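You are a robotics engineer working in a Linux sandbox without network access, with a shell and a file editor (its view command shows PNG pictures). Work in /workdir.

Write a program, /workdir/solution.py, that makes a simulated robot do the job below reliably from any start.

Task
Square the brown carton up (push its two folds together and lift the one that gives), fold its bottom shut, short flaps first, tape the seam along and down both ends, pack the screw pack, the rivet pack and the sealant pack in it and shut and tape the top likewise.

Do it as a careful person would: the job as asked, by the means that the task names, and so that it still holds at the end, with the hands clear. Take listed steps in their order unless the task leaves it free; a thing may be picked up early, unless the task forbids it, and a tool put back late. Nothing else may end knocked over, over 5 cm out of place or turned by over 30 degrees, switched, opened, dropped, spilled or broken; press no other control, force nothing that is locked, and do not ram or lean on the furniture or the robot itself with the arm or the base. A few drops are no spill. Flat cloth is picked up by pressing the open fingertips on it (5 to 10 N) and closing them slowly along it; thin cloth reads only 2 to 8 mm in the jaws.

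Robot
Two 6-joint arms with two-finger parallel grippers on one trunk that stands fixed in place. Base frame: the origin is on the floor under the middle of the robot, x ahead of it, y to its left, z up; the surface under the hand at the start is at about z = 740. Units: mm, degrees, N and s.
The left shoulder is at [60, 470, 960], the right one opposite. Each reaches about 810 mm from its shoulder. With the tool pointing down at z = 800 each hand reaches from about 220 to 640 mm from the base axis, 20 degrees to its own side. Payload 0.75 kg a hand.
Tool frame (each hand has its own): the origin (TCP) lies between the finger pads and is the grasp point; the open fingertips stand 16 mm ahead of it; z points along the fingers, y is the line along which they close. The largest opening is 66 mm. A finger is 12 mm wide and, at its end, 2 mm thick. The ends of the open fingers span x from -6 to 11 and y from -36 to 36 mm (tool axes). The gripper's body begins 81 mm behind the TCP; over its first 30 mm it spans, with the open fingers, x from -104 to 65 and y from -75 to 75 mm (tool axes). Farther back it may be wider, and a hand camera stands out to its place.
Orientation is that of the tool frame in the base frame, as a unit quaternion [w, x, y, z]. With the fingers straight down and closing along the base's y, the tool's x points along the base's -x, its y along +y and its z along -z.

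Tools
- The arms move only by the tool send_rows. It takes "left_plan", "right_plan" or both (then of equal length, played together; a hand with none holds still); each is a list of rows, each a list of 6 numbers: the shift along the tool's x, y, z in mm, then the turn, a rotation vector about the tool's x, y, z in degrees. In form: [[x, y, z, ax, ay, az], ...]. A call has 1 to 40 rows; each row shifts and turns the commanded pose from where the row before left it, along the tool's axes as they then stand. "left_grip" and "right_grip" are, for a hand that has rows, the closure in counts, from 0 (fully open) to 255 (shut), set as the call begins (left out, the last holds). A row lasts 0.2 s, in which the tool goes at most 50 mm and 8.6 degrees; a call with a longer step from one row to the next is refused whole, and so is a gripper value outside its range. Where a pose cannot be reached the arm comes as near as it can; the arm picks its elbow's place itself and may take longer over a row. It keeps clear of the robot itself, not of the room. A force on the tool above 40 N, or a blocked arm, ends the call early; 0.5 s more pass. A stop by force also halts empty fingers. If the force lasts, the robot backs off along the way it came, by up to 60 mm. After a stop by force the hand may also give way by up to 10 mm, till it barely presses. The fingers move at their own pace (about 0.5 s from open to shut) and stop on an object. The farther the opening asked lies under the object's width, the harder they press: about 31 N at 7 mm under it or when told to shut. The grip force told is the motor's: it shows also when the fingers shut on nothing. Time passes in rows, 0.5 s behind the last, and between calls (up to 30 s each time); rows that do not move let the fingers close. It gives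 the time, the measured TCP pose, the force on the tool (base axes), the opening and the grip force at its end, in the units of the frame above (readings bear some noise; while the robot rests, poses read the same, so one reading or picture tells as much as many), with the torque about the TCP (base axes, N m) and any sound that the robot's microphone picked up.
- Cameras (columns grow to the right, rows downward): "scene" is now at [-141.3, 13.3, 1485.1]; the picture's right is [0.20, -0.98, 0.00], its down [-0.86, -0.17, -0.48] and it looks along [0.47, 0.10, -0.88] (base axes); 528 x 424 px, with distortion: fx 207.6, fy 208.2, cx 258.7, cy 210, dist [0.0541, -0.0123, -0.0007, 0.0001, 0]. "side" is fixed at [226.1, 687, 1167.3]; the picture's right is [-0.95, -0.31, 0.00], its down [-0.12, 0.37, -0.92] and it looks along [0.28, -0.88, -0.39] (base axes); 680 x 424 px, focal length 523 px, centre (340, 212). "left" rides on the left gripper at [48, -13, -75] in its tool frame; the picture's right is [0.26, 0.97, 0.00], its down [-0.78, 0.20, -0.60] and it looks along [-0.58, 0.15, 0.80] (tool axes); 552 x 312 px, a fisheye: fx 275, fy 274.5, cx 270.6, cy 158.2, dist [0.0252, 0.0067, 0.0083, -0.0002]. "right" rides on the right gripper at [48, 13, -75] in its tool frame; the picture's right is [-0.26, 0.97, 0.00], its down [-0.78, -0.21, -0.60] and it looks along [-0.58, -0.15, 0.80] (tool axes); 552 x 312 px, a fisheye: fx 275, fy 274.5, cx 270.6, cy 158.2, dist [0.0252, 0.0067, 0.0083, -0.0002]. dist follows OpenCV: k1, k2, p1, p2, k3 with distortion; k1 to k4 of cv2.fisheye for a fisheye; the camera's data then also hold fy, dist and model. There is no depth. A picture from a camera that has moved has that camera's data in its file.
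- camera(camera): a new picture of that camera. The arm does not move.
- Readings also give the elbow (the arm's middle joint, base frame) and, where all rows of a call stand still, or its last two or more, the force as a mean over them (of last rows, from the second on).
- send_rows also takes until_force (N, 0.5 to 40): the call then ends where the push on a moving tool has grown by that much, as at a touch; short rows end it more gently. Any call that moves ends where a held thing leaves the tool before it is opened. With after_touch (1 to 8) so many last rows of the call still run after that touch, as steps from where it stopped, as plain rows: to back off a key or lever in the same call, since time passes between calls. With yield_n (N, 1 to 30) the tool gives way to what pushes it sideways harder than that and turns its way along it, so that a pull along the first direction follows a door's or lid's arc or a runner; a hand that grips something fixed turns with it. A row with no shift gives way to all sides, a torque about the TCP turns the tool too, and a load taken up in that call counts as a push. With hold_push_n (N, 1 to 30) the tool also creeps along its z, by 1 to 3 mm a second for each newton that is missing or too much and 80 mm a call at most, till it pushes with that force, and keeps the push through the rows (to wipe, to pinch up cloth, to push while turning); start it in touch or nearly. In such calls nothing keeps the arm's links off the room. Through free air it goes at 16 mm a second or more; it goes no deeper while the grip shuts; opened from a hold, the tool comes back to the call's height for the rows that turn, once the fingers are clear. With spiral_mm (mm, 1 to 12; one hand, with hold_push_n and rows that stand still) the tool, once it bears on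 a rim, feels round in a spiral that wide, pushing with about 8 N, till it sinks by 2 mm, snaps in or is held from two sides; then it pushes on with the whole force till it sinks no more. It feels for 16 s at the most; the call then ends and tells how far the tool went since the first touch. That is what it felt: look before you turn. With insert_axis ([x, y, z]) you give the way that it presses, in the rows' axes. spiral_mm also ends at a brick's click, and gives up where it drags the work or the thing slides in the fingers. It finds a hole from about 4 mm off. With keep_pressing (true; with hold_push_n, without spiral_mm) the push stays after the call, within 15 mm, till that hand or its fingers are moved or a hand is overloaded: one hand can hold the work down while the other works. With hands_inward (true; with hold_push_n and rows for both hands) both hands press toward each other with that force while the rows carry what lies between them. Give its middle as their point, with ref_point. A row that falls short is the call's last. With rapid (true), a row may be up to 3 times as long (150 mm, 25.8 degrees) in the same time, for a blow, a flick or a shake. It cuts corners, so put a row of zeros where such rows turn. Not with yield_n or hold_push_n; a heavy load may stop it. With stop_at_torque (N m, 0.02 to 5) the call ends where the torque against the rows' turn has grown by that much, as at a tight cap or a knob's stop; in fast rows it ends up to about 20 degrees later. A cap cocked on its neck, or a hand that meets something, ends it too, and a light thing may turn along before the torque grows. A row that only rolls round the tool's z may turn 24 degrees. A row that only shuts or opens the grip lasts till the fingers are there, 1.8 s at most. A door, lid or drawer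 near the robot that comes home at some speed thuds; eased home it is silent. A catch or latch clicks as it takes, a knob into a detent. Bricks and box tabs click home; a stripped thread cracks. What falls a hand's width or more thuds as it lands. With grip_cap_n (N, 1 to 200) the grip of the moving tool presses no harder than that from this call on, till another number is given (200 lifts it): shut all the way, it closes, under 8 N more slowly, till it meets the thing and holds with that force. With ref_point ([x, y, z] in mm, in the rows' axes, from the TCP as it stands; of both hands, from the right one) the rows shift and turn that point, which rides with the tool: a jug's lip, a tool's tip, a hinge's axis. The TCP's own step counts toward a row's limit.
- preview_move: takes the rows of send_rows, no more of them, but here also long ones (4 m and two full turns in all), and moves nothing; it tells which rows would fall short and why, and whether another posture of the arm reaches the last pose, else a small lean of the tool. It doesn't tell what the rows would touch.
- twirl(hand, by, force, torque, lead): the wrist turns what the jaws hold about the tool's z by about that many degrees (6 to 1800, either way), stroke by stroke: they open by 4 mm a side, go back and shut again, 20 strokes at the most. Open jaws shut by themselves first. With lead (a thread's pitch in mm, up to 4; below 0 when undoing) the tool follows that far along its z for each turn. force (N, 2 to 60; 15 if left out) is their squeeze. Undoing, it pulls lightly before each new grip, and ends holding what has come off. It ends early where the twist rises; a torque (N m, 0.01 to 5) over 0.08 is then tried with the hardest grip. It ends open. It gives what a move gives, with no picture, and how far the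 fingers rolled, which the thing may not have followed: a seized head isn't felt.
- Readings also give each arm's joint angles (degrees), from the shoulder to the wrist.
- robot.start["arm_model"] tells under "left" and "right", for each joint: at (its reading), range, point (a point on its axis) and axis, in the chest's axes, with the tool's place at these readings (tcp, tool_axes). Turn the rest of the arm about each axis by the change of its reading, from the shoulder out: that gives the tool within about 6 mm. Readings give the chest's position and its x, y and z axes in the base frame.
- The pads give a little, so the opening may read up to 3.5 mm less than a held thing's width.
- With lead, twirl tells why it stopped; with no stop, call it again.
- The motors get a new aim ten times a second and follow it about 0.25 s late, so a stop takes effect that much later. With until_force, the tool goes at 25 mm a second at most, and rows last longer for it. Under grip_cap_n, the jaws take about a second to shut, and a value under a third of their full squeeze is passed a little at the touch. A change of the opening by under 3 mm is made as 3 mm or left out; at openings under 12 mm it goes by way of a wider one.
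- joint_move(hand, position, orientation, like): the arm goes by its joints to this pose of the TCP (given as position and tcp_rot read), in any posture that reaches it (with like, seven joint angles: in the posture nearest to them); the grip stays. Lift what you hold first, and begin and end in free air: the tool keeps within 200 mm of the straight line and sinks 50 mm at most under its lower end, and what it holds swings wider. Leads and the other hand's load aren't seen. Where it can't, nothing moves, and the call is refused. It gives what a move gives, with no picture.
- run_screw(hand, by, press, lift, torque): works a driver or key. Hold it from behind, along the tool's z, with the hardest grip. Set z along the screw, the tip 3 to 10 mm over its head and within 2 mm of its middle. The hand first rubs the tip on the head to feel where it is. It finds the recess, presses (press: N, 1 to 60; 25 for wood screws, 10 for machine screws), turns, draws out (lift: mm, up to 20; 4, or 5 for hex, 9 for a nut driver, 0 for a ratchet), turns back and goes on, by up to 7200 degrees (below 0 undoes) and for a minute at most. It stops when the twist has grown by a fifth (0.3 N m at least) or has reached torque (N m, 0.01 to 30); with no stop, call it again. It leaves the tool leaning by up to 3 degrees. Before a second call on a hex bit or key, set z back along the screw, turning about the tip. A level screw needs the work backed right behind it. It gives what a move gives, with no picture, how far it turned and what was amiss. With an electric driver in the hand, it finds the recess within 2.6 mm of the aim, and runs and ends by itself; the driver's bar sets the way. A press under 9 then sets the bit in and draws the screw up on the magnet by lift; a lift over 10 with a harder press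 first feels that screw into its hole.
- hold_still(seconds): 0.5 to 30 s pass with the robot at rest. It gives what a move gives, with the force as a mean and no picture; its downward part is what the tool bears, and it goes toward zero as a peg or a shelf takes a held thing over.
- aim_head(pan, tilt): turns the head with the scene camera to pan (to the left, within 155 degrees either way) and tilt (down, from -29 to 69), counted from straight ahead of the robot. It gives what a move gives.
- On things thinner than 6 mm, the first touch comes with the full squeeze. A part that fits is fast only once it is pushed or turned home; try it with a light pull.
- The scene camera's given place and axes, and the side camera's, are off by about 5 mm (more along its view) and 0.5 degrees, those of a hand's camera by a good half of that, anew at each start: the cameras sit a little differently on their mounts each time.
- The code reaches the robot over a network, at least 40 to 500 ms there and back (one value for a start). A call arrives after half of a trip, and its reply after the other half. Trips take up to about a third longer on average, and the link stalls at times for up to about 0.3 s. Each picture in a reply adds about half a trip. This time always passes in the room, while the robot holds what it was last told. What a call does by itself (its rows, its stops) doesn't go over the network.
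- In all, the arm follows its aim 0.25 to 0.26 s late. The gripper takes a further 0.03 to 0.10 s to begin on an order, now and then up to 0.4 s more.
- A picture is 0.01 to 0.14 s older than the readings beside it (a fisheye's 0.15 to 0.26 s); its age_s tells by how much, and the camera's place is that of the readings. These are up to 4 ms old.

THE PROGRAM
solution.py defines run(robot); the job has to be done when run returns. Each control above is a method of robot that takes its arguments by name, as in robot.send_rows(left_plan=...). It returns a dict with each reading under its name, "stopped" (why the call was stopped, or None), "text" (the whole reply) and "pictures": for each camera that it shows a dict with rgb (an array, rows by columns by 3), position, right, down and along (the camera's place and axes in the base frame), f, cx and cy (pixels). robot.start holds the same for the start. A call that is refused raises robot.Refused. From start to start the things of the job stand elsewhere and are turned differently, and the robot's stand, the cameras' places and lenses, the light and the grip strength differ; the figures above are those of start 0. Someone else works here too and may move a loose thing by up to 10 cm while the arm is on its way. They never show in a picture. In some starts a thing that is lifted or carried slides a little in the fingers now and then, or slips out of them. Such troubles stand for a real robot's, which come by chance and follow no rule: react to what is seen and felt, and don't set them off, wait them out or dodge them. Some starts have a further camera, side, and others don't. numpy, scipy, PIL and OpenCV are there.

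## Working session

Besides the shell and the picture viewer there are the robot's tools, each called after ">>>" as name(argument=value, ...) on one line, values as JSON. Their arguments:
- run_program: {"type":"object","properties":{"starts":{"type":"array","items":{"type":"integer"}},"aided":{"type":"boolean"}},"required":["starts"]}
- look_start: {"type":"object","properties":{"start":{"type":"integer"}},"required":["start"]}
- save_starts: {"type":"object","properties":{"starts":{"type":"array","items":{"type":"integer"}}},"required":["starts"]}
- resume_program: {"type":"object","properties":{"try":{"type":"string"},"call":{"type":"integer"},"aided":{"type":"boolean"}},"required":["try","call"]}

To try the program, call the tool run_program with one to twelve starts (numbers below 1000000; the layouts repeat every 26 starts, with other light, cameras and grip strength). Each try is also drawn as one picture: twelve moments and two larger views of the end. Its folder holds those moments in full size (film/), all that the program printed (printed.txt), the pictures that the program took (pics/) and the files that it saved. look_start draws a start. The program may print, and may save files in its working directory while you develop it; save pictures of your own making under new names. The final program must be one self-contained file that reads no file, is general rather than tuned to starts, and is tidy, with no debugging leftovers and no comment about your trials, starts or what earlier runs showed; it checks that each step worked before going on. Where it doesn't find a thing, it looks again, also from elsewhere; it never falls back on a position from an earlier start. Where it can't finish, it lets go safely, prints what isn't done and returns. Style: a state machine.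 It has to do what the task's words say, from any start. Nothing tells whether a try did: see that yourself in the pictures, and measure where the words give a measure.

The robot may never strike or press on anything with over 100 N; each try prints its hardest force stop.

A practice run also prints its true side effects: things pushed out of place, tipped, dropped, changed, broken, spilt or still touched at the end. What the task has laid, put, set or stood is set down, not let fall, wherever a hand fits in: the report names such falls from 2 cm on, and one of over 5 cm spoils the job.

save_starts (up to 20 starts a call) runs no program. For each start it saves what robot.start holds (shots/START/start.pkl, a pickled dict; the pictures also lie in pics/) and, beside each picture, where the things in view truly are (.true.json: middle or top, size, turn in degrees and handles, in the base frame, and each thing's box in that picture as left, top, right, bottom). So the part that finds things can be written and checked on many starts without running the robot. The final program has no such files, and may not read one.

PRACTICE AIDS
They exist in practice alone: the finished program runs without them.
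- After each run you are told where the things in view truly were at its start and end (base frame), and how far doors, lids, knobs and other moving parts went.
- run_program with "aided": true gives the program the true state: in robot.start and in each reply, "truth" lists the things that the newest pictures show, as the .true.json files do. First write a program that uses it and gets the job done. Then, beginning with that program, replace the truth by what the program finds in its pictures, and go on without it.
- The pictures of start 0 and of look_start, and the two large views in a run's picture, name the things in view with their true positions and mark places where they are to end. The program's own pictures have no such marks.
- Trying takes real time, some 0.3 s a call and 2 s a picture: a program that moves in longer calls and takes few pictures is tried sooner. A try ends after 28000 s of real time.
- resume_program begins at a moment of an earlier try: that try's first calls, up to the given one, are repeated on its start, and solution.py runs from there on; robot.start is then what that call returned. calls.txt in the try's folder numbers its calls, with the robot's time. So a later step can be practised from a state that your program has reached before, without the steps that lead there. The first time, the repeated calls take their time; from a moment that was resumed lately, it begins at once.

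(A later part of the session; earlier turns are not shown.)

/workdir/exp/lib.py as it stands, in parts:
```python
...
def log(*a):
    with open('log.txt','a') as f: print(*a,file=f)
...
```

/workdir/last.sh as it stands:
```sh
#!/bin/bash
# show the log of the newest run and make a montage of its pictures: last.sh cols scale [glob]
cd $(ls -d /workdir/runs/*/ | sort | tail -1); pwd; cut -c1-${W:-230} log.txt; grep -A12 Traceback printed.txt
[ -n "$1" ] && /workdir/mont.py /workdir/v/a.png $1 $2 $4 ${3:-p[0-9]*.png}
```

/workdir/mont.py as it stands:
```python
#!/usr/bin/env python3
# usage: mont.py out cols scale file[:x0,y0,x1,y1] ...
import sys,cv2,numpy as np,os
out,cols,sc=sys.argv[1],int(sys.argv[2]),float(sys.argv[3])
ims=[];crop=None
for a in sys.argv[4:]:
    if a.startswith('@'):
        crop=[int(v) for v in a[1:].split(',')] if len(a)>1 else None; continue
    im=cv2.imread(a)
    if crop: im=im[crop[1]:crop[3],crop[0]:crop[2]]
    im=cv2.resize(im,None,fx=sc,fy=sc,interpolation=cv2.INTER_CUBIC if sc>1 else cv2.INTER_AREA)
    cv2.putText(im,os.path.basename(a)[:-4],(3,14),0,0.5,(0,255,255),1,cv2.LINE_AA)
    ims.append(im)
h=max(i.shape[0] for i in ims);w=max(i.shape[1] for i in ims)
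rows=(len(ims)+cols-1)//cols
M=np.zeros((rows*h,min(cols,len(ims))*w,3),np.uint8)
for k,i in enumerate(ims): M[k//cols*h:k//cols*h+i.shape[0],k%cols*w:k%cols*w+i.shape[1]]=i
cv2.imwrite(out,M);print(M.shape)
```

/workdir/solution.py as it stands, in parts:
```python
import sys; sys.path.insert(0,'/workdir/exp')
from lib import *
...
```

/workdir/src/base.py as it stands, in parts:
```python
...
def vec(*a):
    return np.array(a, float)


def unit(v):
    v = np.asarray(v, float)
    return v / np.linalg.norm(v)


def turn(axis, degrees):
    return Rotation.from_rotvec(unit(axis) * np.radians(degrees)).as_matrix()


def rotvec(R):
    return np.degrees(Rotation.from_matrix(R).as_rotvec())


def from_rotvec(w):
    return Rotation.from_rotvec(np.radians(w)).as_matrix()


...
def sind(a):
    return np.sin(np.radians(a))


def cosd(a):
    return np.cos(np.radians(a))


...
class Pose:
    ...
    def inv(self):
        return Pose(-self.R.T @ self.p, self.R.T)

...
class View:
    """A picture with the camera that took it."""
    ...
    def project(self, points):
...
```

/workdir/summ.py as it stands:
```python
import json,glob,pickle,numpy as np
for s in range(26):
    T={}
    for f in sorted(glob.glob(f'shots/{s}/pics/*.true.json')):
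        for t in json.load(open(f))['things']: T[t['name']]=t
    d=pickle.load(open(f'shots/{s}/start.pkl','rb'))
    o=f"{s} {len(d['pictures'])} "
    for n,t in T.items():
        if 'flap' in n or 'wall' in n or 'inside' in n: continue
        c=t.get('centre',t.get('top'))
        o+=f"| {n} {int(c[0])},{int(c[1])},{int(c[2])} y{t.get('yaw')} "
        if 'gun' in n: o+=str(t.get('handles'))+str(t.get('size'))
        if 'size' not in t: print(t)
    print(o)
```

>>> run_program(starts=[12,23,18], aided=true)

```text
start 12: the program ran to its end; ended at 121 s after 95 calls; force stops 0; side effects: none; picture: runs/009_start12/film.png
truly, at the start (base frame, mm): brown carton middle [381.0, -161.0, 742.0], turned -107.0 degrees; screw pack middle [345.0, 113.0, 760.0], turned -9.0 degrees; brown carton inside top [339.0, -147.0, 828.0], turned -107.0 degrees; rivet pack middle [338.0, 214.0, 758.0], turned -89.0 degrees; sealant pack middle [489.0, 155.0, 757.0], turned -37.0 degrees; brown carton left bottom flap middle [306.0, -101.0, 749.0], turned to 0.0 degrees (shut 90.0, open 0.0); brown carton front bottom flap middle [292.0, -133.0, 742.0], turned to 0.0 degrees (shut 90.0, open 0.0); brown carton left wall middle [392.0, -127.0, 749.0], turned to 2.0 degrees (shut 90.0, open 0.0); brown carton back bottom flap middle [242.0, -295.0, 752.0], turned to 0.0 degrees (shut 90.0, open 0.0); brown carton left top flap middle [478.0, -153.0, 749.0], turned to 0.0 degrees (shut 90.0, open 0.0); brown carton back wall middle [332.0, -323.0, 752.0], turned to 178.0 degrees (shut 90.0, open 0.0); brown carton right bottom flap middle [235.0, -330.0, 745.0], turned to -0.0 degrees (shut 90.0, open 0.0); brown carton front top flap middle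 [471.0, -188.0, 742.0], turned to 0.0 degrees (shut 90.0, open 0.0); brown carton back top flap middle [421.0, -350.0, 752.0], turned to 0.0 degrees (shut 90.0, open 0.0)
truly, at the end (base frame, mm): brown carton middle [381.0, -161.0, 742.0], turned -107.0 degrees; screw pack middle [345.0, 113.0, 760.0], turned -9.0 degrees; brown carton inside top [339.0, -147.0, 828.0], turned -107.0 degrees; rivet pack middle [338.0, 214.0, 758.0], turned -89.0 degrees; sealant pack middle [489.0, 155.0, 757.0], turned -37.0 degrees; red tape gun middle [427.0, -546.0, 769.0], turned 3.0 degrees; brown carton back top flap middle [421.0, -350.0, 752.0], turned to 0.0 degrees (shut 90.0, open 0.0); brown carton back wall middle [332.0, -323.0, 752.0], turned to 178.0 degrees (shut 90.0, open 0.0)
truly, parts that move: brown carton left bottom flap turns from 90 (shut) to 0 (open) degrees: 0 at the start, 0 to 0 on the way, 0 at the end; brown carton front bottom flap turns from 90 (shut) to 0 (open) degrees: 0 at the start, 0 to 0 on the way, 0 at the end; brown carton left wall turns from 90 (shut) to 0 (open) degrees: 2 at the start, 2 to 2 on the way, 2 at the end; brown carton back bottom flap turns from 90 (shut) to 0 (open) degrees: 0 at the start, 0 to 0 on the way, 0 at the end; brown carton left top flap turns from 90 (shut) to 0 (open) degrees: 0 at the start, 0 to 0 on the way, 0 at the end; brown carton back wall turns from 90 (shut) to 0 (open) degrees: 178 at the start, 178 to 178 on the way, 178 at the end; brown carton right bottom flap turns from 90 (shut) to 0 (open) degrees: -0 at the start, -0 to -0 on the way, -0 at the end; brown carton front top flap turns from 90 (shut) to 0 (open) degrees: 0 at the start, 0 to 0 on the way, 0 at the end

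start 23: the program ran to its end; ended at 169 s after 93 calls; force stops 0; side effects: none; picture: runs/009_start23/film.png
truly, at the start (base frame, mm): brown carton middle [426.0, -145.0, 742.0], turned -90.0 degrees; screw pack middle [327.0, 110.0, 760.0], turned -103.0 degrees; brown carton inside top [382.0, -145.0, 828.0], turned -90.0 degrees; rivet pack middle [467.0, 156.0, 758.0], turned -95.0 degrees; sealant pack middle [556.0, 111.0, 757.0], turned -10.0 degrees; brown carton back bottom flap middle [334.0, -315.0, 752.0], turned to 0.0 degrees (shut 90.0, open 0.0); brown carton back wall middle [427.0, -315.0, 752.0], turned to 178.0 degrees (shut 90.0, open 0.0); brown carton front bottom flap middle [333.0, -145.0, 742.0], turned to 0.0 degrees (shut 90.0, open 0.0); brown carton left bottom flap middle [336.0, -110.0, 749.0], turned to 0.0 degrees (shut 90.0, open 0.0); brown carton left wall middle [426.0, -110.0, 749.0], turned to 2.0 degrees (shut 90.0, open 0.0); brown carton back top flap middle [521.0, -314.0, 752.0], turned to 0.0 degrees (shut 90.0, open 0.0); brown carton front top flap middle [520.0, -144.0, 742.0], turned to 0.0 degrees (shut 90.0, open 0.0); brown carton left top flap middle [516.0, -109.0, 749.0], turned to 0.0 degrees (shut 90.0, open 0.0); red tape gun middle [446.0, -568.0, 769.0], turned 16.0 degrees
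truly, at the end (base frame, mm): screw pack middle [327.0, 110.0, 760.0], turned -103.0 degrees; brown carton inside top [382.0, -145.0, 828.0], turned -90.0 degrees; rivet pack middle [467.0, 156.0, 758.0], turned -95.0 degrees; sealant pack middle [556.0, 111.0, 757.0], turned -10.0 degrees; red tape gun middle [446.0, -568.0, 769.0], turned 16.0 degrees; brown carton back bottom flap middle [334.0, -315.0, 752.0], turned to 0.0 degrees (shut 90.0, open 0.0); brown carton back wall middle [427.0, -315.0, 752.0], turned to 178.0 degrees (shut 90.0, open 0.0)
truly, parts that move: brown carton back bottom flap turns from 90 (shut) to 0 (open) degrees: 0 at the start, 0 to 0 on the way, 0 at the end; brown carton back wall turns from 90 (shut) to 0 (open) degrees: 178 at the start, 178 to 178 on the way, 178 at the end; brown carton front bottom flap turns from 90 (shut) to 0 (open) degrees: 0 at the start, 0 to 0 on the way, 0 at the end; brown carton left bottom flap turns from 90 (shut) to 0 (open) degrees: 0 at the start, 0 to 0 on the way, 0 at the end; brown carton left wall turns from 90 (shut) to 0 (open) degrees: 2 at the start, 2 to 2 on the way, 2 at the end; brown carton back top flap turns from 90 (shut) to 0 (open) degrees: 0 at the start, 0 to 0 on the way, 0 at the end; brown carton front top flap turns from 90 (shut) to 0 (open) degrees: 0 at the start, 0 to 0 on the way, 0 at the end; brown carton left top flap turns from 90 (shut) to 0 (open) degrees: 0 at the start, 0 to 0 on the way, 0 at the end

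start 18: the program ran to its end; ended at 131 s after 93 calls; force stops 0; side effects: none; picture: runs/009_start18/film.png
truly, at the start (base frame, mm): brown carton middle [449.0, -107.0, 742.0], turned -71.0 degrees; screw pack middle [339.0, 102.0, 760.0], turned 69.0 degrees; brown carton inside top [407.0, -122.0, 828.0], turned -71.0 degrees; rivet pack middle [458.0, 218.0, 758.0], turned -76.0 degrees; sealant pack middle [596.0, 115.0, 757.0], turned -71.0 degrees; brown carton left bottom flap middle [353.0, -104.0, 749.0], turned to 0.0 degrees (shut 90.0, open 0.0); brown carton front bottom flap middle [361.0, -138.0, 742.0], turned to 0.0 degrees (shut 90.0, open 0.0); brown carton left wall middle [438.0, -74.0, 749.0], turned to 2.0 degrees (shut 90.0, open 0.0); brown carton back bottom flap middle [417.0, -299.0, 752.0], turned to 0.0 degrees (shut 90.0, open 0.0); brown carton left top flap middle [523.0, -44.0, 749.0], turned to 0.0 degrees (shut 90.0, open 0.0); brown carton back wall middle [506.0, -267.0, 752.0], turned to 178.0 degrees (shut 90.0, open 0.0); brown carton right bottom flap middle [433.0, -330.0, 745.0], turned to -0.0 degrees (shut 90.0, open 0.0); brown carton front top flap middle [538.0, -76.0, 742.0], turned to 0.0 degrees (shut 90.0, open 0.0); brown carton right wall middle [518.0, -301.0, 745.0], turned to 2.0 degrees (shut 90.0, open 0.0); brown carton back top flap middle [594.0, -236.0, 752.0], turned to 0.0 degrees (shut 90.0, open 0.0); brown carton right top flap middle [602.0, -271.0, 745.0], turned to -0.0 degrees (shut 90.0, open 0.0)
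truly, at the end (base frame, mm): screw pack middle [339.0, 102.0, 760.0], turned 69.0 degrees; brown carton inside top [407.0, -122.0, 828.0], turned -71.0 degrees; rivet pack middle [458.0, 218.0, 758.0], turned -76.0 degrees; sealant pack middle [596.0, 115.0, 757.0], turned -71.0 degrees; red tape gun middle [477.0, -524.0, 769.0], turned -5.0 degrees; brown carton right bottom flap middle [433.0, -330.0, 745.0], turned to -0.0 degrees (shut 90.0, open 0.0)
truly, parts that move: brown carton left bottom flap turns from 90 (shut) to 0 (open) degrees: 0 at the start, 0 to 0 on the way, 0 at the end; brown carton front bottom flap turns from 90 (shut) to 0 (open) degrees: 0 at the start, 0 to 0 on the way, 0 at the end; brown carton left wall turns from 90 (shut) to 0 (open) degrees: 2 at the start, 2 to 2 on the way, 2 at the end; brown carton back bottom flap turns from 90 (shut) to 0 (open) degrees: 0 at the start, 0 to 0 on the way, 0 at the end; brown carton left top flap turns from 90 (shut) to 0 (open) degrees: 0 at the start, 0 to 0 on the way, 0 at the end; brown carton back wall turns from 90 (shut) to 0 (open) degrees: 178 at the start, 178 to 178 on the way, 178 at the end; brown carton right bottom flap turns from 90 (shut) to 0 (open) degrees: -0 at the start, -0 to -0 on the way, -0 at the end; brown carton front top flap turns from 90 (shut) to 0 (open) degrees: 0 at the start, 0 to 0 on the way, 0 at the end
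```

```bash
cd /workdir; ls runs; cd runs/*9_start12; ../../mont.py ../../v/a.png 4 0.7 $(ls p0*left.png | head -6) $(ls p0*right.png | head -6)
```

```text
003_start0
004_start0
005_start9
006_start9
008_start12
009_start12
009_start18
009_start23
(654, 1544, 3)
```

View /workdir/v/a.png

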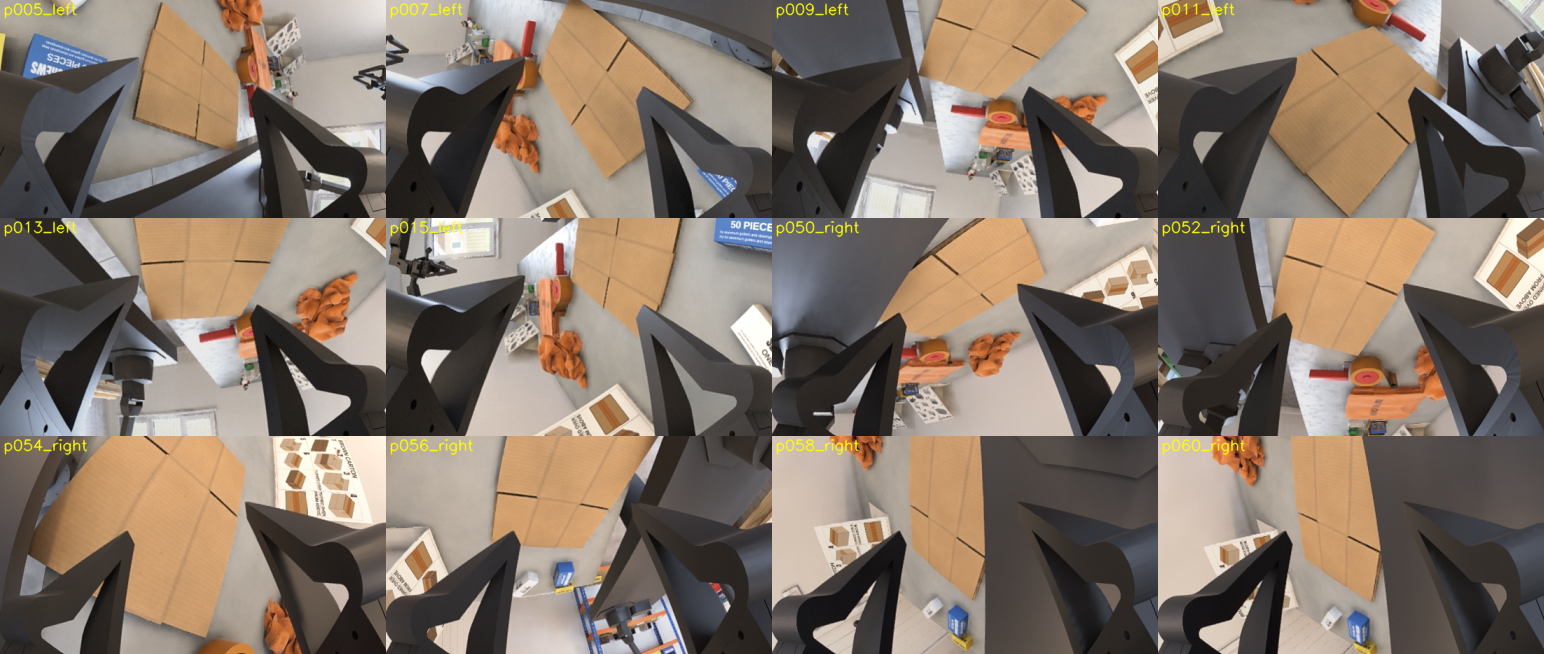

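```bash
cd /workdir
cat > exp/rect.py <<'E'
import sys; sys.path.insert(0,'/workdir/exp')
from lib import *
import glob
fs=sorted(glob.glob('/workdir/runs/009_start23/p0*_[lr]*.pkl'))
A=[]
for r in ['009_start12','009_start23','009_start18']:
  for f in sorted(glob.glob(f'/workdir/runs/{r}/p0*.pkl'))[::15]:
    d=pickle.load(open(f,'rb')); im=cv2.GaussianBlur(d['pic']['rgb'].astype(np.float32),(0,0),0.8)+4
    L=np.log(im); a=L[...,0]-L[...,1]; b=L[...,1]-L[...,2]
    H=np.histogram2d(b.ravel(),a.ravel(),bins=280,range=[[-.3,1.1],[-.3,1.1]])[0]
    H=cv2.applyColorMap((np.log1p(H)/8*255).clip(0,255).astype(np.uint8),cv2.COLORMAP_INFERNO)
    for k in range(20,280,40): H[k,::3]=200;H[::3,k]=200
    H[60]=255;H[:,60]=255
    cv2.putText(H,f[-22:-4],(70,15),0,.45,(255,255,255))
    A.append(H)
cv2.imwrite('/workdir/v/a.png',np.vstack([np.hstack(A[i:i+3]) for i in (0,3,6)]))
E
python3 exp/rect.py; cd runs/009_start12;  ../../mont.py ../../v/b.png 1 2.2 p011_left.png
```

```text
(686, 1214, 3)
```

View /workdir/v/a.png

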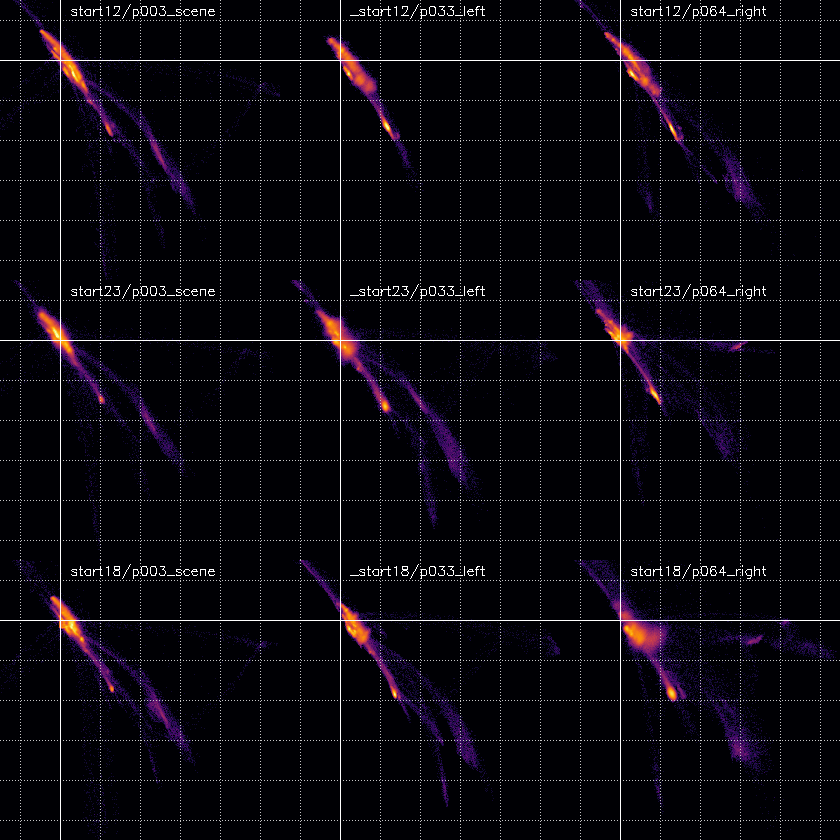

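View /workdir/v/b.png

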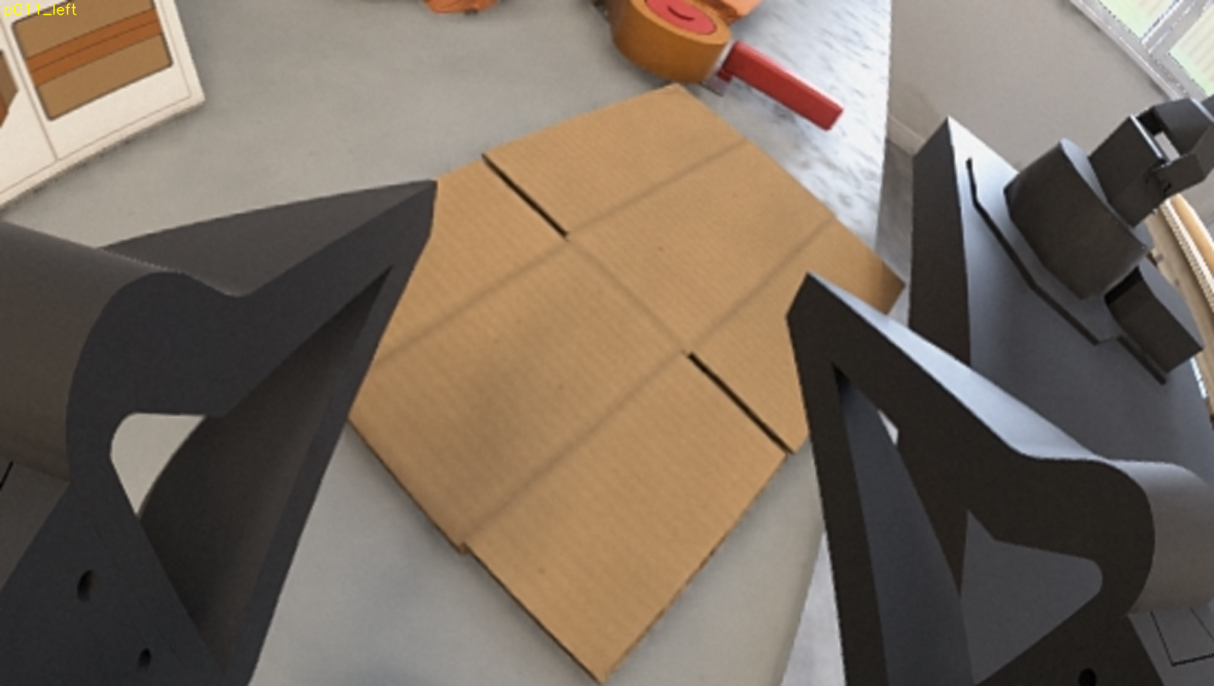

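```bash
cd /workdir; cat > exp/calfit.py <<'E'
import sys; sys.path.insert(0,'/workdir/exp')
from lib import *
import glob
from scipy.optimize import least_squares
def feats(v):
    L=np.log(cv2.GaussianBlur(v.rgb.astype(np.float32),(0,0),0.7)+4); a=L[...,0]-L[...,1]; b=L[...,1]-L[...,2]
    u=0.55*a+0.83*b; w=0.83*a-0.55*b
    card=np.clip((u-0.21)/0.08,0,1)*np.clip((0.60-u)/0.06,0,1)*np.clip((0.075-abs(w))/0.03,0,1)*(L[...,0]>np.log(70))
    dark=((L.max(2)<np.log(100))&(u<0.25)).astype(np.float32)
    dark=cv2.morphologyEx(dark,cv2.MORPH_OPEN,np.ones((7,7)))
    return np.dstack([np.exp(L),card.astype(np.float32)]),dark
def segs(d):
    x0,x1,x2,x3,ys,yl=np.array([-117,47.,52,289,132,136.5])+d
    zl=lambda x:747.3+(x+120)*0.0349; zb=753.3
    S=[]
    for s in(-1,1):
        S+=[((x0,s*50,zl(x0)),(x0,s*ys,zl(x0)),(-1,0,0),1),((x0,s*ys,zl(x0)),(x1,s*ys,zl(x1)),(0,s,0),1),((x2,s*yl,zb),(x3,s*yl,zb),(0,s,0),1),((x3,s*52,zb),(x3,s*yl,zb),(1,0,0),1),
            ((x1,s*52,zl(x1)),(x1,s*ys,zl(x1)),(1,0,0),0),((x2,s*52,zb),(x2,s*ys,zb),(-1,0,0),0)]
    P=[];T=[];N=[];K=[]
    for (a,b,n,k),m in zip(S,[8,14,20,8,8,8]*2):
        a=vec(*a);b=vec(*b)
        for f in (np.arange(m)+.5)/m: P.append(a+f*(b-a));T.append(unit(b-a));N.append(n);K.append(k)
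    return np.array(P),np.array(T),np.array(N,float),np.array(K)>0
def match(v,F,dark,C,r,d=np.zeros(6)):
    P,T,N,K=segs(d)
    u=v.project(C@P); t=v.project(C@(P+T))-u; t/=np.linalg.norm(t,axis=1,keepdims=True)
    n=np.stack([-t[:,1],t[:,0]],1); n*=np.sign(((v.project(C@(P+N))-u)*n).sum(1))[:,None]
    s=np.arange(-r-8,r+8.1,.5); G=(u[:,None]+s[None,:,None]*n[:,None]).astype(np.float32)
    pr=cv2.remap(F,G[...,0],G[...,1],cv2.INTER_LINEAR,borderMode=cv2.BORDER_REPLICATE); dk=cv2.remap(dark,G[...,0],G[...,1],cv2.INTER_LINEAR,borderValue=1)
    m=len(s); sl=lambda A,o:A[:,16+o:m-16+o]
    c=pr[...,3]
    if r>6:
        sc=sum(sl(c,-o)-sl(c,o) for o in range(1,17,2))/8*(sl(dk,8)<.5)*K[:,None]; th=.45
    else:
        sc=np.minimum(np.linalg.norm(sl(pr[...,:3],2)-sl(pr[...,:3],-2),axis=2)/60,9)**.5*(sl(c,-4)>.6)*(sl(dk,6)<.5)*(sl(pr[...,0],-4)>0.85*sl(pr[...,0],-14)); th=.5
    sc2=sc*np.exp(-.5*(s[16:-16]/(r*1.5))**2); j=sc2.argmax(1); i=np.arange(len(j)); ok=(sc[i,j]>th)&(j>0)&(j<sc.shape[1]-1)
    i=i[ok];j=j[ok]; a,b,cc=sc[i,j-1],sc[i,j],sc[i,j+1]; off=np.clip(.5*(a-cc)/np.minimum(a-2*b+cc,-1e-6),-1,1)*.5
    return i,u[i]+(s[16+j]+off)[:,None]*n[i],n[i]
if __name__=='__main__':
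  OUT={};A=[]
  for run,C in [('009_start12',Pose((381.4,-160.7,0),turn(Z,-107))),('009_start23',Pose((426.4,-144.6,0),turn(Z,-89.7))),('009_start18',Pose((449.4,-107,0),turn(Z,-70.6)))]:
    for f in sorted(glob.glob(f'/workdir/runs/{run}/p0*_[lr]*.pkl')):
        d=pickle.load(open(f,'rb')); v=View(d['pic']); F,dark=feats(v); P0=v.pose; x=np.zeros(6); P=segs(np.zeros(6))[0]
        for r in (40,25,15,8,5,3,2.5):
            i,U,n=match(v,F,dark,C,r); W=C@P[i]
            def res(x):
                v.pose=P0@Pose(x[:3],from_rotvec(x[3:])); return np.r_[((v.project(W)-U)*n).sum(1)/(r/5),x[:3]/15,x[3:]/5]
            s=least_squares(res,x,loss='cauchy'); x=s.x; e=res(x)[:-6]*r/5
        h='left' if 'left' in f else 'right'
        cov=np.linalg.inv(s.jac.T@s.jac)
        OUT.setdefault(run,[]).append(dict(f=f,h=h,q=d['q'][h],at=d['at'][h],i=i,U=U,n=n,C=(C.p,C.R),x=x,e=np.median(abs(e)),sd=np.sqrt(np.diag(cov))))
        if len(OUT[run])%8==1:
            print(f[-26:],len(i),round(np.median(abs(e)),2),P0.R@x[:3],P0.R@x[3:],np.sqrt(np.diag(cov)))
            im=v.rgb[:,:,::-1].copy()
            for p in v.project(C@P): cv2.circle(im,tuple(int(round(k)) for k in p),1,(255,0,0),-1)
            for p in U: cv2.circle(im,tuple(int(round(k)) for k in p),1,(0,255,0),-1)
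            A.append(im)
  pickle.dump(OUT,open('/workdir/exp/cal.pkl','wb'))
  cv2.imwrite('/workdir/v/a.png',np.vstack([np.hstack(A[i:i+6:2]) for i in (0,6,12)]))
E
python3 exp/calfit.py
```

```text
/009_start12/p005_left.pkl 128 0.19 [11.  21.9 -1.9] [-0.8  1.3  4.7] [1.  0.8 0.9 0.1 0.1 0.1]
/009_start12/p021_left.pkl 114 0.2 [ 4.5  6.4 11. ] [-3.4  3.7 -1.1] [0.9 1.1 0.4 0.1 0.1 0.1]
/009_start12/p037_left.pkl 110 0.15 [21.2 17.2  6.1] [-2.2 -0.3  5.5] [1.1 0.9 0.7 0.1 0.1 0.1]
009_start12/p054_right.pkl 91 0.25 [ 0.8 -3.2  4.9] [-0.1  2.8 -3. ] [0.7 0.7 0.3 0.1 0.1 0.1]
009_start12/p070_right.pkl 108 0.17 [-4.4  8.6 10.8] [ 2.7  1.9 -2.1] [1.3 1.9 0.5 0.2 0.1 0.1]
009_start12/p086_right.pkl 100 0.24 [-2.9 -7.1  4.6] [ 0.3 -0.7 -3.8] [1.2 2.1 0.6 0.3 0.2 0.1]
/009_start23/p005_left.pkl 119 0.29 [  2.1 -13.5  -9.5] [ 1.   0.7 -3.7] [0.9 1.2 1.  0.1 0.1 0.1]
/009_start23/p021_left.pkl 100 0.13 [ 1.6 -3.3 -6.8] [ 1.8 -1.6  0.8] [1.  1.6 0.4 0.2 0.1 0.1]
/009_start23/p037_left.pkl 112 0.17 [ -5.2 -11.5  -9.9] [ 2.   0.6 -3.6] [0.9 0.6 0.3 0.1 0.1 0.1]
009_start23/p054_right.pkl 96 0.1 [5.  1.5 3. ] [-1.3 -0.2  0.1] [0.8 1.5 0.7 0.2 0.1 0.1]
009_start23/p070_right.pkl 112 0.12 [7.1 5.8 6.3] [-1.2  0.1 -0.3] [1.4 1.9 1.4 0.2 0.2 0.1]
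009_start23/p086_right.pkl 104 0.15 [ 4.   4.2 -3.1] [-1.9  0.5  0.1] [1.7 1.7 0.5 0.2 0.2 0.1]
/009_start18/p005_left.pkl 112 0.15 [-19.2 -21.4  -1. ] [-3.1  0.6 -5.1] [0.6 1.  0.5 0.1 0.1 0.1]
/009_start18/p021_left.pkl 103 0.13 [-8.  -8.5 -9. ] [-0.4 -3.2  3.5] [1.4 1.2 0.4 0.1 0.1 0.1]
/009_start18/p037_left.pkl 114 0.16 [-16.  -14.8 -15.8] [5.5 1.4 0.1] [0.5 0.6 0.4 0.1 0.1 0.1]
009_start18/p054_right.pkl 99 0.19 [3.5 1.  3.2] [-1.2 -0.5  2.2] [0.8 0.9 0.5 0.1 0.1 0.1]
009_start18/p070_right.pkl 123 0.11 [ 0.6 10.3  0.8] [-1.9 -0.2  1.4] [1.  1.2 0.7 0.1 0.1 0.1]
009_start18/p086_right.pkl 105 0.21 [ 5.5  2.5 -1.7] [-1.4 -0.3  2.6] [1.  0.9 0.4 0.1 0.1 0.1]
```

View /workdir/v/a.png

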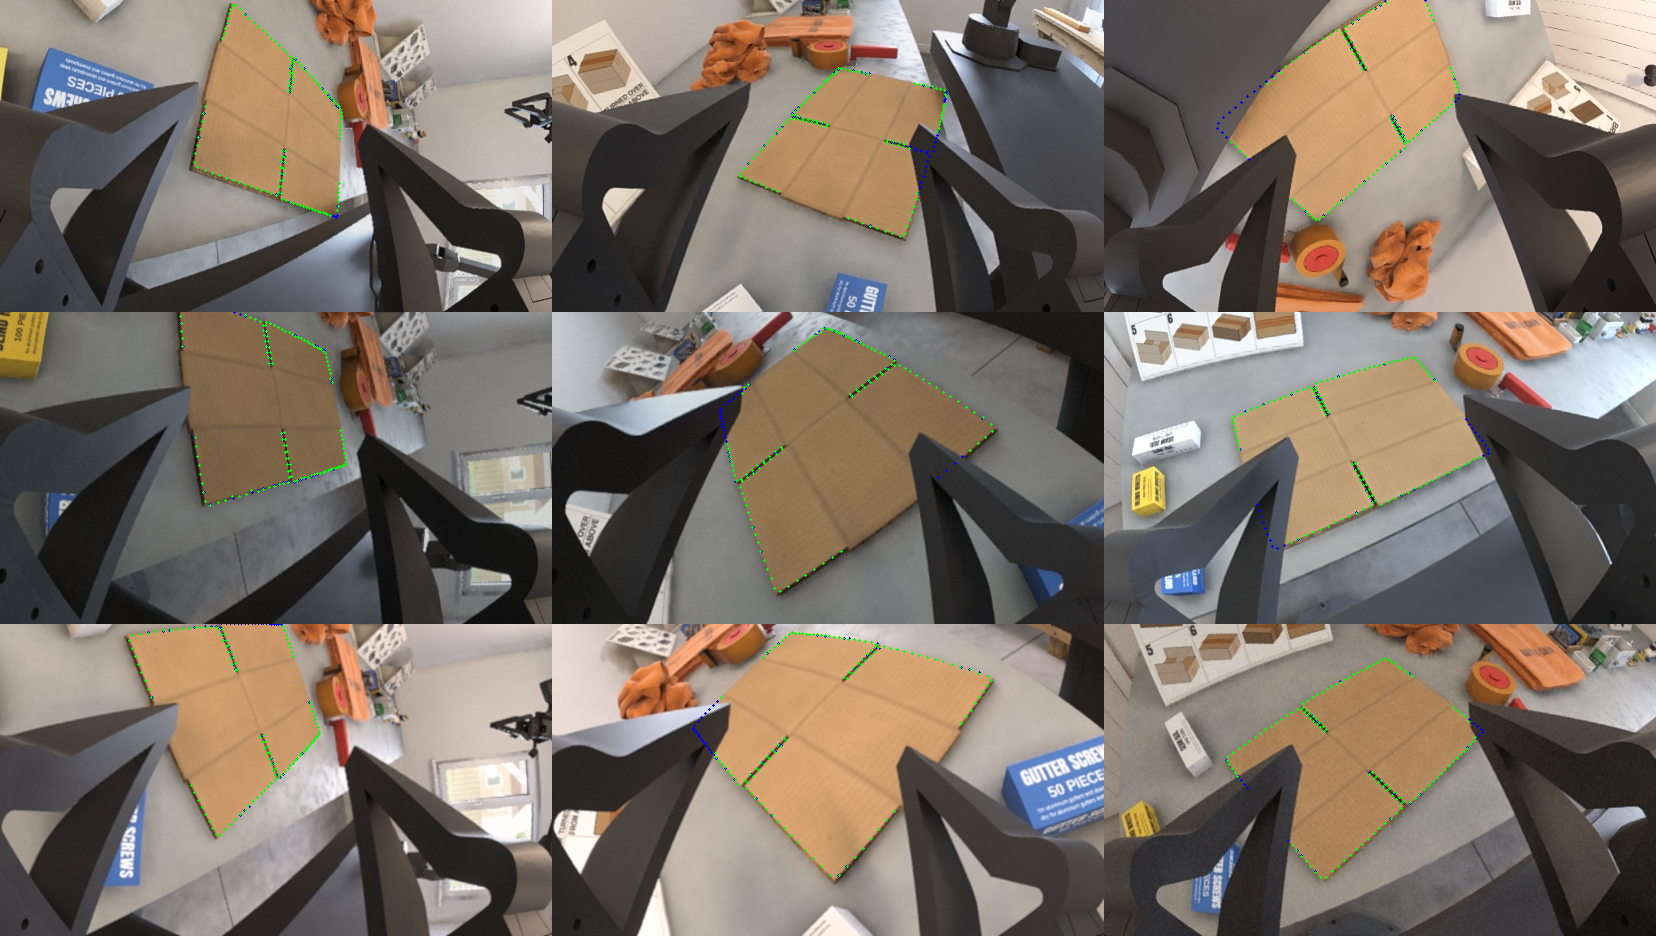

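```bash
cd /workdir; cat > exp/calmodel.py <<'E'
from calfit import *
OUT=pickle.load(open('/workdir/exp/cal.pkl','rb'))
np.set_printoptions(precision=2)
def Ry(a): c,s=cosd(a),sind(a); return np.array([[c,0,s],[0,1,0],[-s,0,c]])
def Rz(a): c,s=cosd(a),sind(a); return np.array([[c,-s,0],[s,c,0],[0,0,1]])
def chain(h,q,dl=(0,0,0)):
    S=SHOULDER[h]; R1=Rz(q[0]); R2=R1@Ry(q[1]); E=S+R2@Ry(UPPER_BEND)[:,2]*(UPPER_ARM+dl[0]); R3=R2@Ry(q[2]); W=E+R3[:,2]*(FOREARM+dl[1]); R4=R3@Rz(q[3]); R5=R4@Ry(q[4]); R6=R5@Rz(q[5])
    return S,E,W,[Z,R1[:,1],R1[:,1],R3[:,2],R4[:,1],R5[:,2]],Pose(W+R6[:,2]*WRIST_TO_TCP,R6)
def grav(h,q):
    S,E,W,ax,T=chain(h,q)
    ms=[(0.82,S+(E-S)*0.68,1),(0.75,E+(W-E)*0.62,2),(0.95,W+T.R@vec(-12,0,85),5)]
    pts=[S,S,E,W,W,W]
    return np.array([sum(m*9.81e-3*ax[j]@np.cross(c-pts[j],-Z) for m,c,k in ms if k>=j) for j in range(6)])
if __name__=='__main__':
 for run,L in OUT.items():
  for h in HANDS:
    D=[d for d in L if d['h']==h and len(d['i'])>70 and d['e']<.35 and d['sd'][:3].max()<3]
    for d in D:
        d['P0']=View(pickle.load(open(d['f'],'rb'))['pic']).pose; d['qq']=d['q']*MIRROR[h]; d['M']=chain(h,d['qq'])[4].inv()@d['P0']; d['g']=grav(h,d['qq']); d['T']=d['P0']@Pose(d['x'][:3],from_rotvec(d['x'][3:]))
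    print(run,h,len(D),'fk err',np.abs([chain(h,d['qq'])[4].p-d['at'][0] for d in D]).max(0))
    for name,use in [('off',(1,1,0,0,0)),('grav',(1,1,1,0,0)),('lash',(1,1,1,1,0)),('all',(1,1,1,1,1))]:
        sg=np.r_[[3.]*6,[3,3,3,.4,.4,.4],[1.*use[2]]*6,[1.*use[3]]*6,np.array([5,5,5,1,1,3,3])*use[4]]
        def err(x):
            x=x*sg; o=[]
            for d in D:
                T=chain(h,d['qq']+x[:6]+x[12:18]*d['g']+x[18:24]*np.tanh(d['g']/0.05),x[29:31])[4]
                B=from_rotvec([x[27],x[28],0]); T=Pose(SHOULDER[h]+x[24:27]+B@(T.p-SHOULDER[h]),B@T.R)
                e=d['T'].inv()@T@d['M']@Pose(x[6:9],from_rotvec(x[9:12])); o.append(np.r_[e.p,rotvec(e.R)])
            return np.array(o)
        sd=np.array([d['sd'] for d in D])+[.5,.5,.5,.1,.1,.1]
        s=least_squares(lambda x:np.r_[(err(x)/sd).ravel(),x*.5],np.zeros(31),loss='soft_l1'); x=s.x*sg; e=err(s.x)
        print(' ',name,'rms',np.sqrt((e[:,:3]**2).sum(1).mean()).round(1),np.sqrt((e[:,3:]**2).sum(1).mean()).round(2),*{'off':[x[:6]],'grav':[x[:6],x[13:18]],'lash':[x[:6],x[13:18],x[19:24],x[6:12]],'all':[x[24:]]}[name])
E
cd exp; time python3 calmodel.py
```

```text
009_start12 left 20 fk err [0.75 0.76 0.91]
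  off rms 4.3 0.68 [ 1.89 -0.39  0.52 -6.04 -0.84  2.99]
  grav rms 4.2 0.61 [ 1.87 -0.72  1.3  -6.08 -0.82  3.  ] [ 0.05 -0.19  0.01 -0.73 -2.67]
  lash rms 4.2 0.6 [ 1.86 -0.56  1.01 -6.04 -0.82  2.98] [ 0.04 -0.14  0.67 -0.29 -0.99] [-0.06  0.11 -0.31 -0.22 -0.23] [-3.07  1.79 -4.98 -0.14  0.34  0.23]
  all rms 1.4 0.36 [-1.96  3.98 -1.27 -1.48  0.15  0.72 -2.81]
009_start12 right 20 fk err [0.89 0.64 0.68]
  off rms 9.7 1.31 [ 0.04 -0.31  0.76  1.17 -1.95  2.9 ]
  grav rms 9.7 1.27 [-0.02 -0.84  1.28  1.41 -1.79  2.97] [ 0.11 -0.17  1.17 -0.05  0.46]
  lash rms 9.9 1.22 [-0.01 -0.92  1.23  1.34 -1.64  2.94] [ 0.13 -0.19  0.88 -1.59  0.22] [-0.06  0.13  0.09  0.67  0.1 ] [ 2.25 -3.71 -5.82 -0.35 -0.24 -0.1 ]
  all rms 9.1 1.11 [-6.7  -0.24  1.06 -0.2   0.34 -0.33 -1.59]
009_start23 left 21 fk err [0.79 0.76 0.95]
  off rms 3.5 0.5 [-0.83  0.54 -0.87  3.18  1.38 -1.44]
  grav rms 3.3 0.51 [-0.8   0.64 -0.02  3.14  1.42 -1.4 ] [-0.01 -0.19  0.11 -0.44 -0.03]
  lash rms 3.3 0.51 [-0.8   0.63  0.13  3.11  1.4  -1.39] [-0.02 -0.24  0.37 -1.    0.14] [ 0.07  0.01 -0.11  0.23 -0.02] [-1.86 -0.39  6.86 -0.03  0.03 -0.13]
  all rms 2.0 0.28 [ 5.51 -2.37 -4.14 -0.19  0.47 -1.29 -0.35]
009_start23 right 19 fk err [0.51 0.64 0.86]
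  off rms 7.3 0.96 [ 0.03  1.   -0.74 -0.7   1.   -0.48]
  grav rms 7.3 0.9 [-0.01  1.48 -0.33 -0.72  1.01 -0.56] [-0.06 -0.14  0.14  0.15  0.46]
  lash rms 7.2 0.9 [-0.    1.53 -0.24 -0.72  1.02 -0.57] [-0.06 -0.16  0.2   0.47  0.05] [-0.08 -0.03 -0.02 -0.11  0.06] [ 0.73 -0.46 -1.29  0.02 -0.1  -0.13]
  all rms 5.9 0.92 [ 1.83  2.59  5.28  0.03 -0.09  1.   -0.76]
009_start18 left 21 fk err [0.72 0.58 1.25]
  off rms 6.7 0.86 [-2.02 -0.45  0.88  4.03 -3.08 -4.21]
  grav rms 6.0 0.86 [-2.04  0.41  0.25  4.   -3.02 -4.37] [-0.08  0.15  0.35 -0.58 -4.81]
  lash rms 5.8 0.84 [-2.06  0.34 -0.06  4.06 -3.07 -4.42] [-0.09  0.26  0.12  0.23  0.44] [ 0.04 -0.01  0.08 -0.36 -0.6 ] [ 4.73 -0.19  2.92 -0.44  0.11 -0.03]
  all rms 2.1 0.56 [-9.66 -1.93 -4.03 -0.1   0.12 -2.08 -0.45]
009_start18 right 20 fk err [0.84 0.79 1.07]
  off rms 4.0 0.79 [ 0.68  0.7  -0.92 -1.94  0.59 -1.96]
  grav rms 4.3 0.61 [ 0.67  0.74 -0.3  -1.99  0.62 -1.93] [-0.01 -0.16  0.86  0.72  0.25]
  lash rms 4.3 0.6 [ 0.66  0.64 -0.22 -1.93  0.61 -1.93] [-0.   -0.17 -0.07  0.75  0.51] [ 0.07 -0.02  0.4  -0.01 -0.  ] [-1.9   0.46  0.92 -0.22  0.03 -0.1 ]
  all rms 3.1 0.46 [ 0.75  1.75  2.2  -0.51  0.44  0.66 -3.22]
real	0m19.855s
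user	0m19.900s
sys	0m0.074s
```

```bash
cd /workdir; cat > exp/calmodel2.py <<'E'
from calmodel import *
def chain2(h,q,x):
    # x: base xyz, base tilt2, dl3, twists
    B=from_rotvec([x[3],x[4],0]); S=SHOULDER[h]+x[:3]; R1=B@Rz(q[0]); R2=R1@from_rotvec([x[8],0,0])@Ry(q[1]); E=S+R2@Ry(UPPER_BEND)[:,2]*(UPPER_ARM+x[5])+R2[:,1]*x[7]; R3=R2@from_rotvec([x[9],0,x[10]])@Ry(q[2]); W=E+R3[:,2]*(FOREARM+x[6]); R4=R3@from_rotvec([x[11],0,0])@Rz(q[3]); R5=R4@from_rotvec([x[12],0,0])@Ry(q[4]); R6=R5@from_rotvec([x[13],0,0])@Rz(q[5])
    return Pose(W+R6[:,2]*WRIST_TO_TCP,R6)
for run,L in OUT.items():
  for h in HANDS:
    D=[d for d in L if d['h']==h and len(d['i'])>70 and d['e']<.35 and d['sd'][:3].max()<3]
    for d in D:
        d['v']=View(pickle.load(open(d['f'],'rb'))['pic']); d['P0']=d['v'].pose; d['qq']=d['q']*MIRROR[h]; d['M']=chain(h,d['qq'])[4].inv()@d['P0']; d['g']=grav(h,d['qq'])
    print(run,h,len(D))
    for name,use in [('first',(1,0,1,0,0,0)),('off',(0,0,0,0,0,1)),('grav',(1,0,0,0,0,1)),('base',(1,0,1,0,0,1)),('lash',(1,1,1,0,0,1)),('len',(1,1,1,1,0,1)),('twist',(1,1,1,1,1,1))]:
        sg=np.r_[[3.]*6,[3,3,5,.4,.4,.4],[1.*use[0]]*6,[1.*use[1]]*6,np.array([5,5,5,1,1])*use[2],[3*use[3]]*2,np.array([3]+[.5]*6)*use[4],[use[5]]*6]
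        act=sg>0
        def err(y):
            x=np.zeros(len(sg)); x[act]=y*sg[act]; o=[]; P=P_0+P_d@x[38:]
            for d in D:
                T=chain2(h,d['qq']+x[:6]+x[12:18]*d['g']+x[18:24]*np.tanh(d['g']/0.05),x[24:38])
                d['v'].pose=T@d['M']@Pose(x[6:9],from_rotvec(x[9:12]))
                o.append(((d['v'].project(Pose(*d['C'])@P[d['i']])-d['U'])*d['n']).sum(1))
            return o,x
        P_0=segs(np.zeros(6))[0]; P_d=np.stack([segs(e)[0]-P_0 for e in np.eye(6)],-1)
        s=least_squares(lambda y:np.r_[np.concatenate(err(y)[0]),y],np.zeros(act.sum()),loss='soft_l1',max_nfev=25); o,x=err(s.x); m=np.array([np.sqrt(np.median(e**2)) for e in o])
        if name=='first': D=[d for d,e in zip(D,o) if np.percentile(abs(e),85)<3]; continue
        print(' ',name,len(D),'px',m.mean().round(2),*{'off':[x[:6]],'grav':[],'base':[x[24:29],x[13:18]],'lash':[x[13:18],x[19:24],x[6:12],x[38:]],'len':[x[24:31]],'twist':[x[24:38]]}[name])
E
cd exp; time python3 calmodel2.py
```

```text
009_start12 left 20
  off 20 px 0.71 [ 1.44 -0.29  0.03 -5.37 -0.76  2.12]
  grav 20 px 0.67
  base 20 px 0.66 [ 0.68  2.02 -1.48 -0.58 -0.5 ] [ 0.03  0.04  0.62  0.21 -3.  ]
  lash 20 px 0.55 [ 0.03  0.04  1.01  0.17 -5.05] [-0.05  0.02 -0.4  -0.11  0.1 ] [-2.41  0.18 -2.87 -0.27 -0.09  0.1 ] [ 0.51 -0.09  0.62 -2.59  0.34 -0.6 ]
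  len 20 px 0.55 [-0.01  5.21 -1.48 -0.34 -0.13  1.98  0.6 ]
  twist 20 px 0.54 [ 1.89  6.22 -1.24 -0.03  0.23  1.56 -0.17 -0.95 -0.02 -0.03 -0.18 -0.2   0.11 -0.14]
009_start12 right 20
  off 18 px 0.99 [ 0.87 -0.06  0.18  1.07 -2.18  3.03]
  grav 18 px 0.86
  base 18 px 0.75 [-5.98 -0.12 -1.92  0.25 -0.69] [ 0.08 -0.01  1.27  0.74  1.92]
  lash 18 px 0.75 [ 0.01  0.03  0.89 -0.57  2.63] [ 0.23  0.02 -0.09  0.3  -0.08] [ 0.37 -2.43 -3.48  0.1  -0.01  0.34] [ 0.    0.16  0.81 -1.79  1.07  0.03]
  len 18 px 0.75 [-6.37 -1.19 -1.3  -0.03 -0.33  0.3   0.05]
  twist 18 px 0.68 [-7.35 -1.35 -1.11  0.36 -0.36  0.7   0.18 -0.8  -0.44  0.37 -0.09 -0.14  0.3   0.44]
009_start23 left 21
  off 21 px 0.29 [-0.84  0.69 -0.84  3.46  1.47 -1.61]
  grav 21 px 0.26
  base 21 px 0.25 [ 4.12 -0.95 -1.7  -0.05 -0.17] [-0.    0.01  0.23  0.21  0.47]
  lash 21 px 0.25 [-0.   -0.    0.24  0.12  0.51] [ 0.05 -0.07  0.01  0.05  0.01] [-1.99  0.61  4.2  -0.08 -0.29 -0.13] [ 0.19 -0.13  0.53 -2.66  0.7  -0.15]
  len 21 px 0.24 [ 2.83  0.67 -0.11 -0.18 -0.22 -0.57  3.24]
  twist 21 px 0.23 [ 3.25  0.03 -0.38 -0.09 -0.07 -0.7   2.95 -1.62 -0.02  0.1  -0.13  0.09 -0.15  0.11]
009_start23 right 19
  off 19 px 0.25 [-0.1  -0.05  0.03 -0.82  0.79 -0.72]
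  grav 19 px 0.24
  base 19 px 0.22 [ 1.68  0.94  0.55 -0.08  0.14] [-0.01 -0.01 -0.12 -0.05  0.81]
  lash 19 px 0.22 [-0.   -0.02 -0.26 -0.24 -0.42] [-0.04  0.    0.02  0.03  0.13] [-0.48 -0.71  0.14 -0.07 -0.06 -0.05] [-0.1   0.46  0.95 -1.47  0.88  0.23]
  len 19 px 0.22 [ 1.66  0.86  0.31 -0.08  0.16  0.01  0.45]
  twist 19 px 0.2 [ 1.68  0.45  0.72 -0.02  0.15  0.26  0.42  0.91  0.17 -0.04 -0.02  0.06  0.07 -0.24]
009_start18 left 21
  off 19 px 0.86 [-2.11  0.55 -0.48  4.09 -2.66 -4.9 ]
  grav 19 px 0.78
  base 19 px 0.78 [-3.52 -3.35 -1.09  0.69  0.28] [ 0.    0.1  -0.35 -0.6  -1.03]
  lash 19 px 0.76 [-0.02  0.27  0.28  0.31  0.63] [ 0.05 -0.13 -0.22 -0.34 -0.28] [ 3.01  0.87 -3.53 -0.57 -0.23  0.16] [-0.29  0.22  0.86 -1.58  0.85  0.11]
  len 19 px 0.75 [-5.54 -2.74 -1.09 -0.01 -0.07 -1.84  3.13]
  twist 19 px 0.63 [-6.29 -6.42 -4.01 -0.18 -0.62 -3.88  3.58  2.45  0.03  0.07  0.07  0.17 -0.09  0.48]
009_start18 right 20
  off 20 px 0.82 [ 0.78  1.03 -0.89 -1.98  0.29 -2.08]
  grav 20 px 0.69
  base 20 px 0.66 [-2.62  2.69 -1.4  -0.15  0.65] [-0.06 -0.1   0.18 -0.49 -0.08]
  lash 20 px 0.55 [-0.05 -0.2  -0.8  -0.3   6.71] [-0.01  0.01  0.51  0.03 -0.52] [-2.11 -0.72  5.07 -0.27 -0.09 -0.15] [ 0.59  0.1   0.59 -3.39  0.18 -0.57]
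  len 20 px 0.52 [-4.26 -0.71  0.48 -0.27  0.74  2.72 -0.5 ]
  twist 20 px 0.49 [-3.43  0.23  0.59 -0.1   0.78  2.07 -1.23  2.05  0.03 -0.01 -0.13 -0.08  0.12  0.  ]
real	0m38.738s
user	1m14.667s
sys	0m0.155s
```

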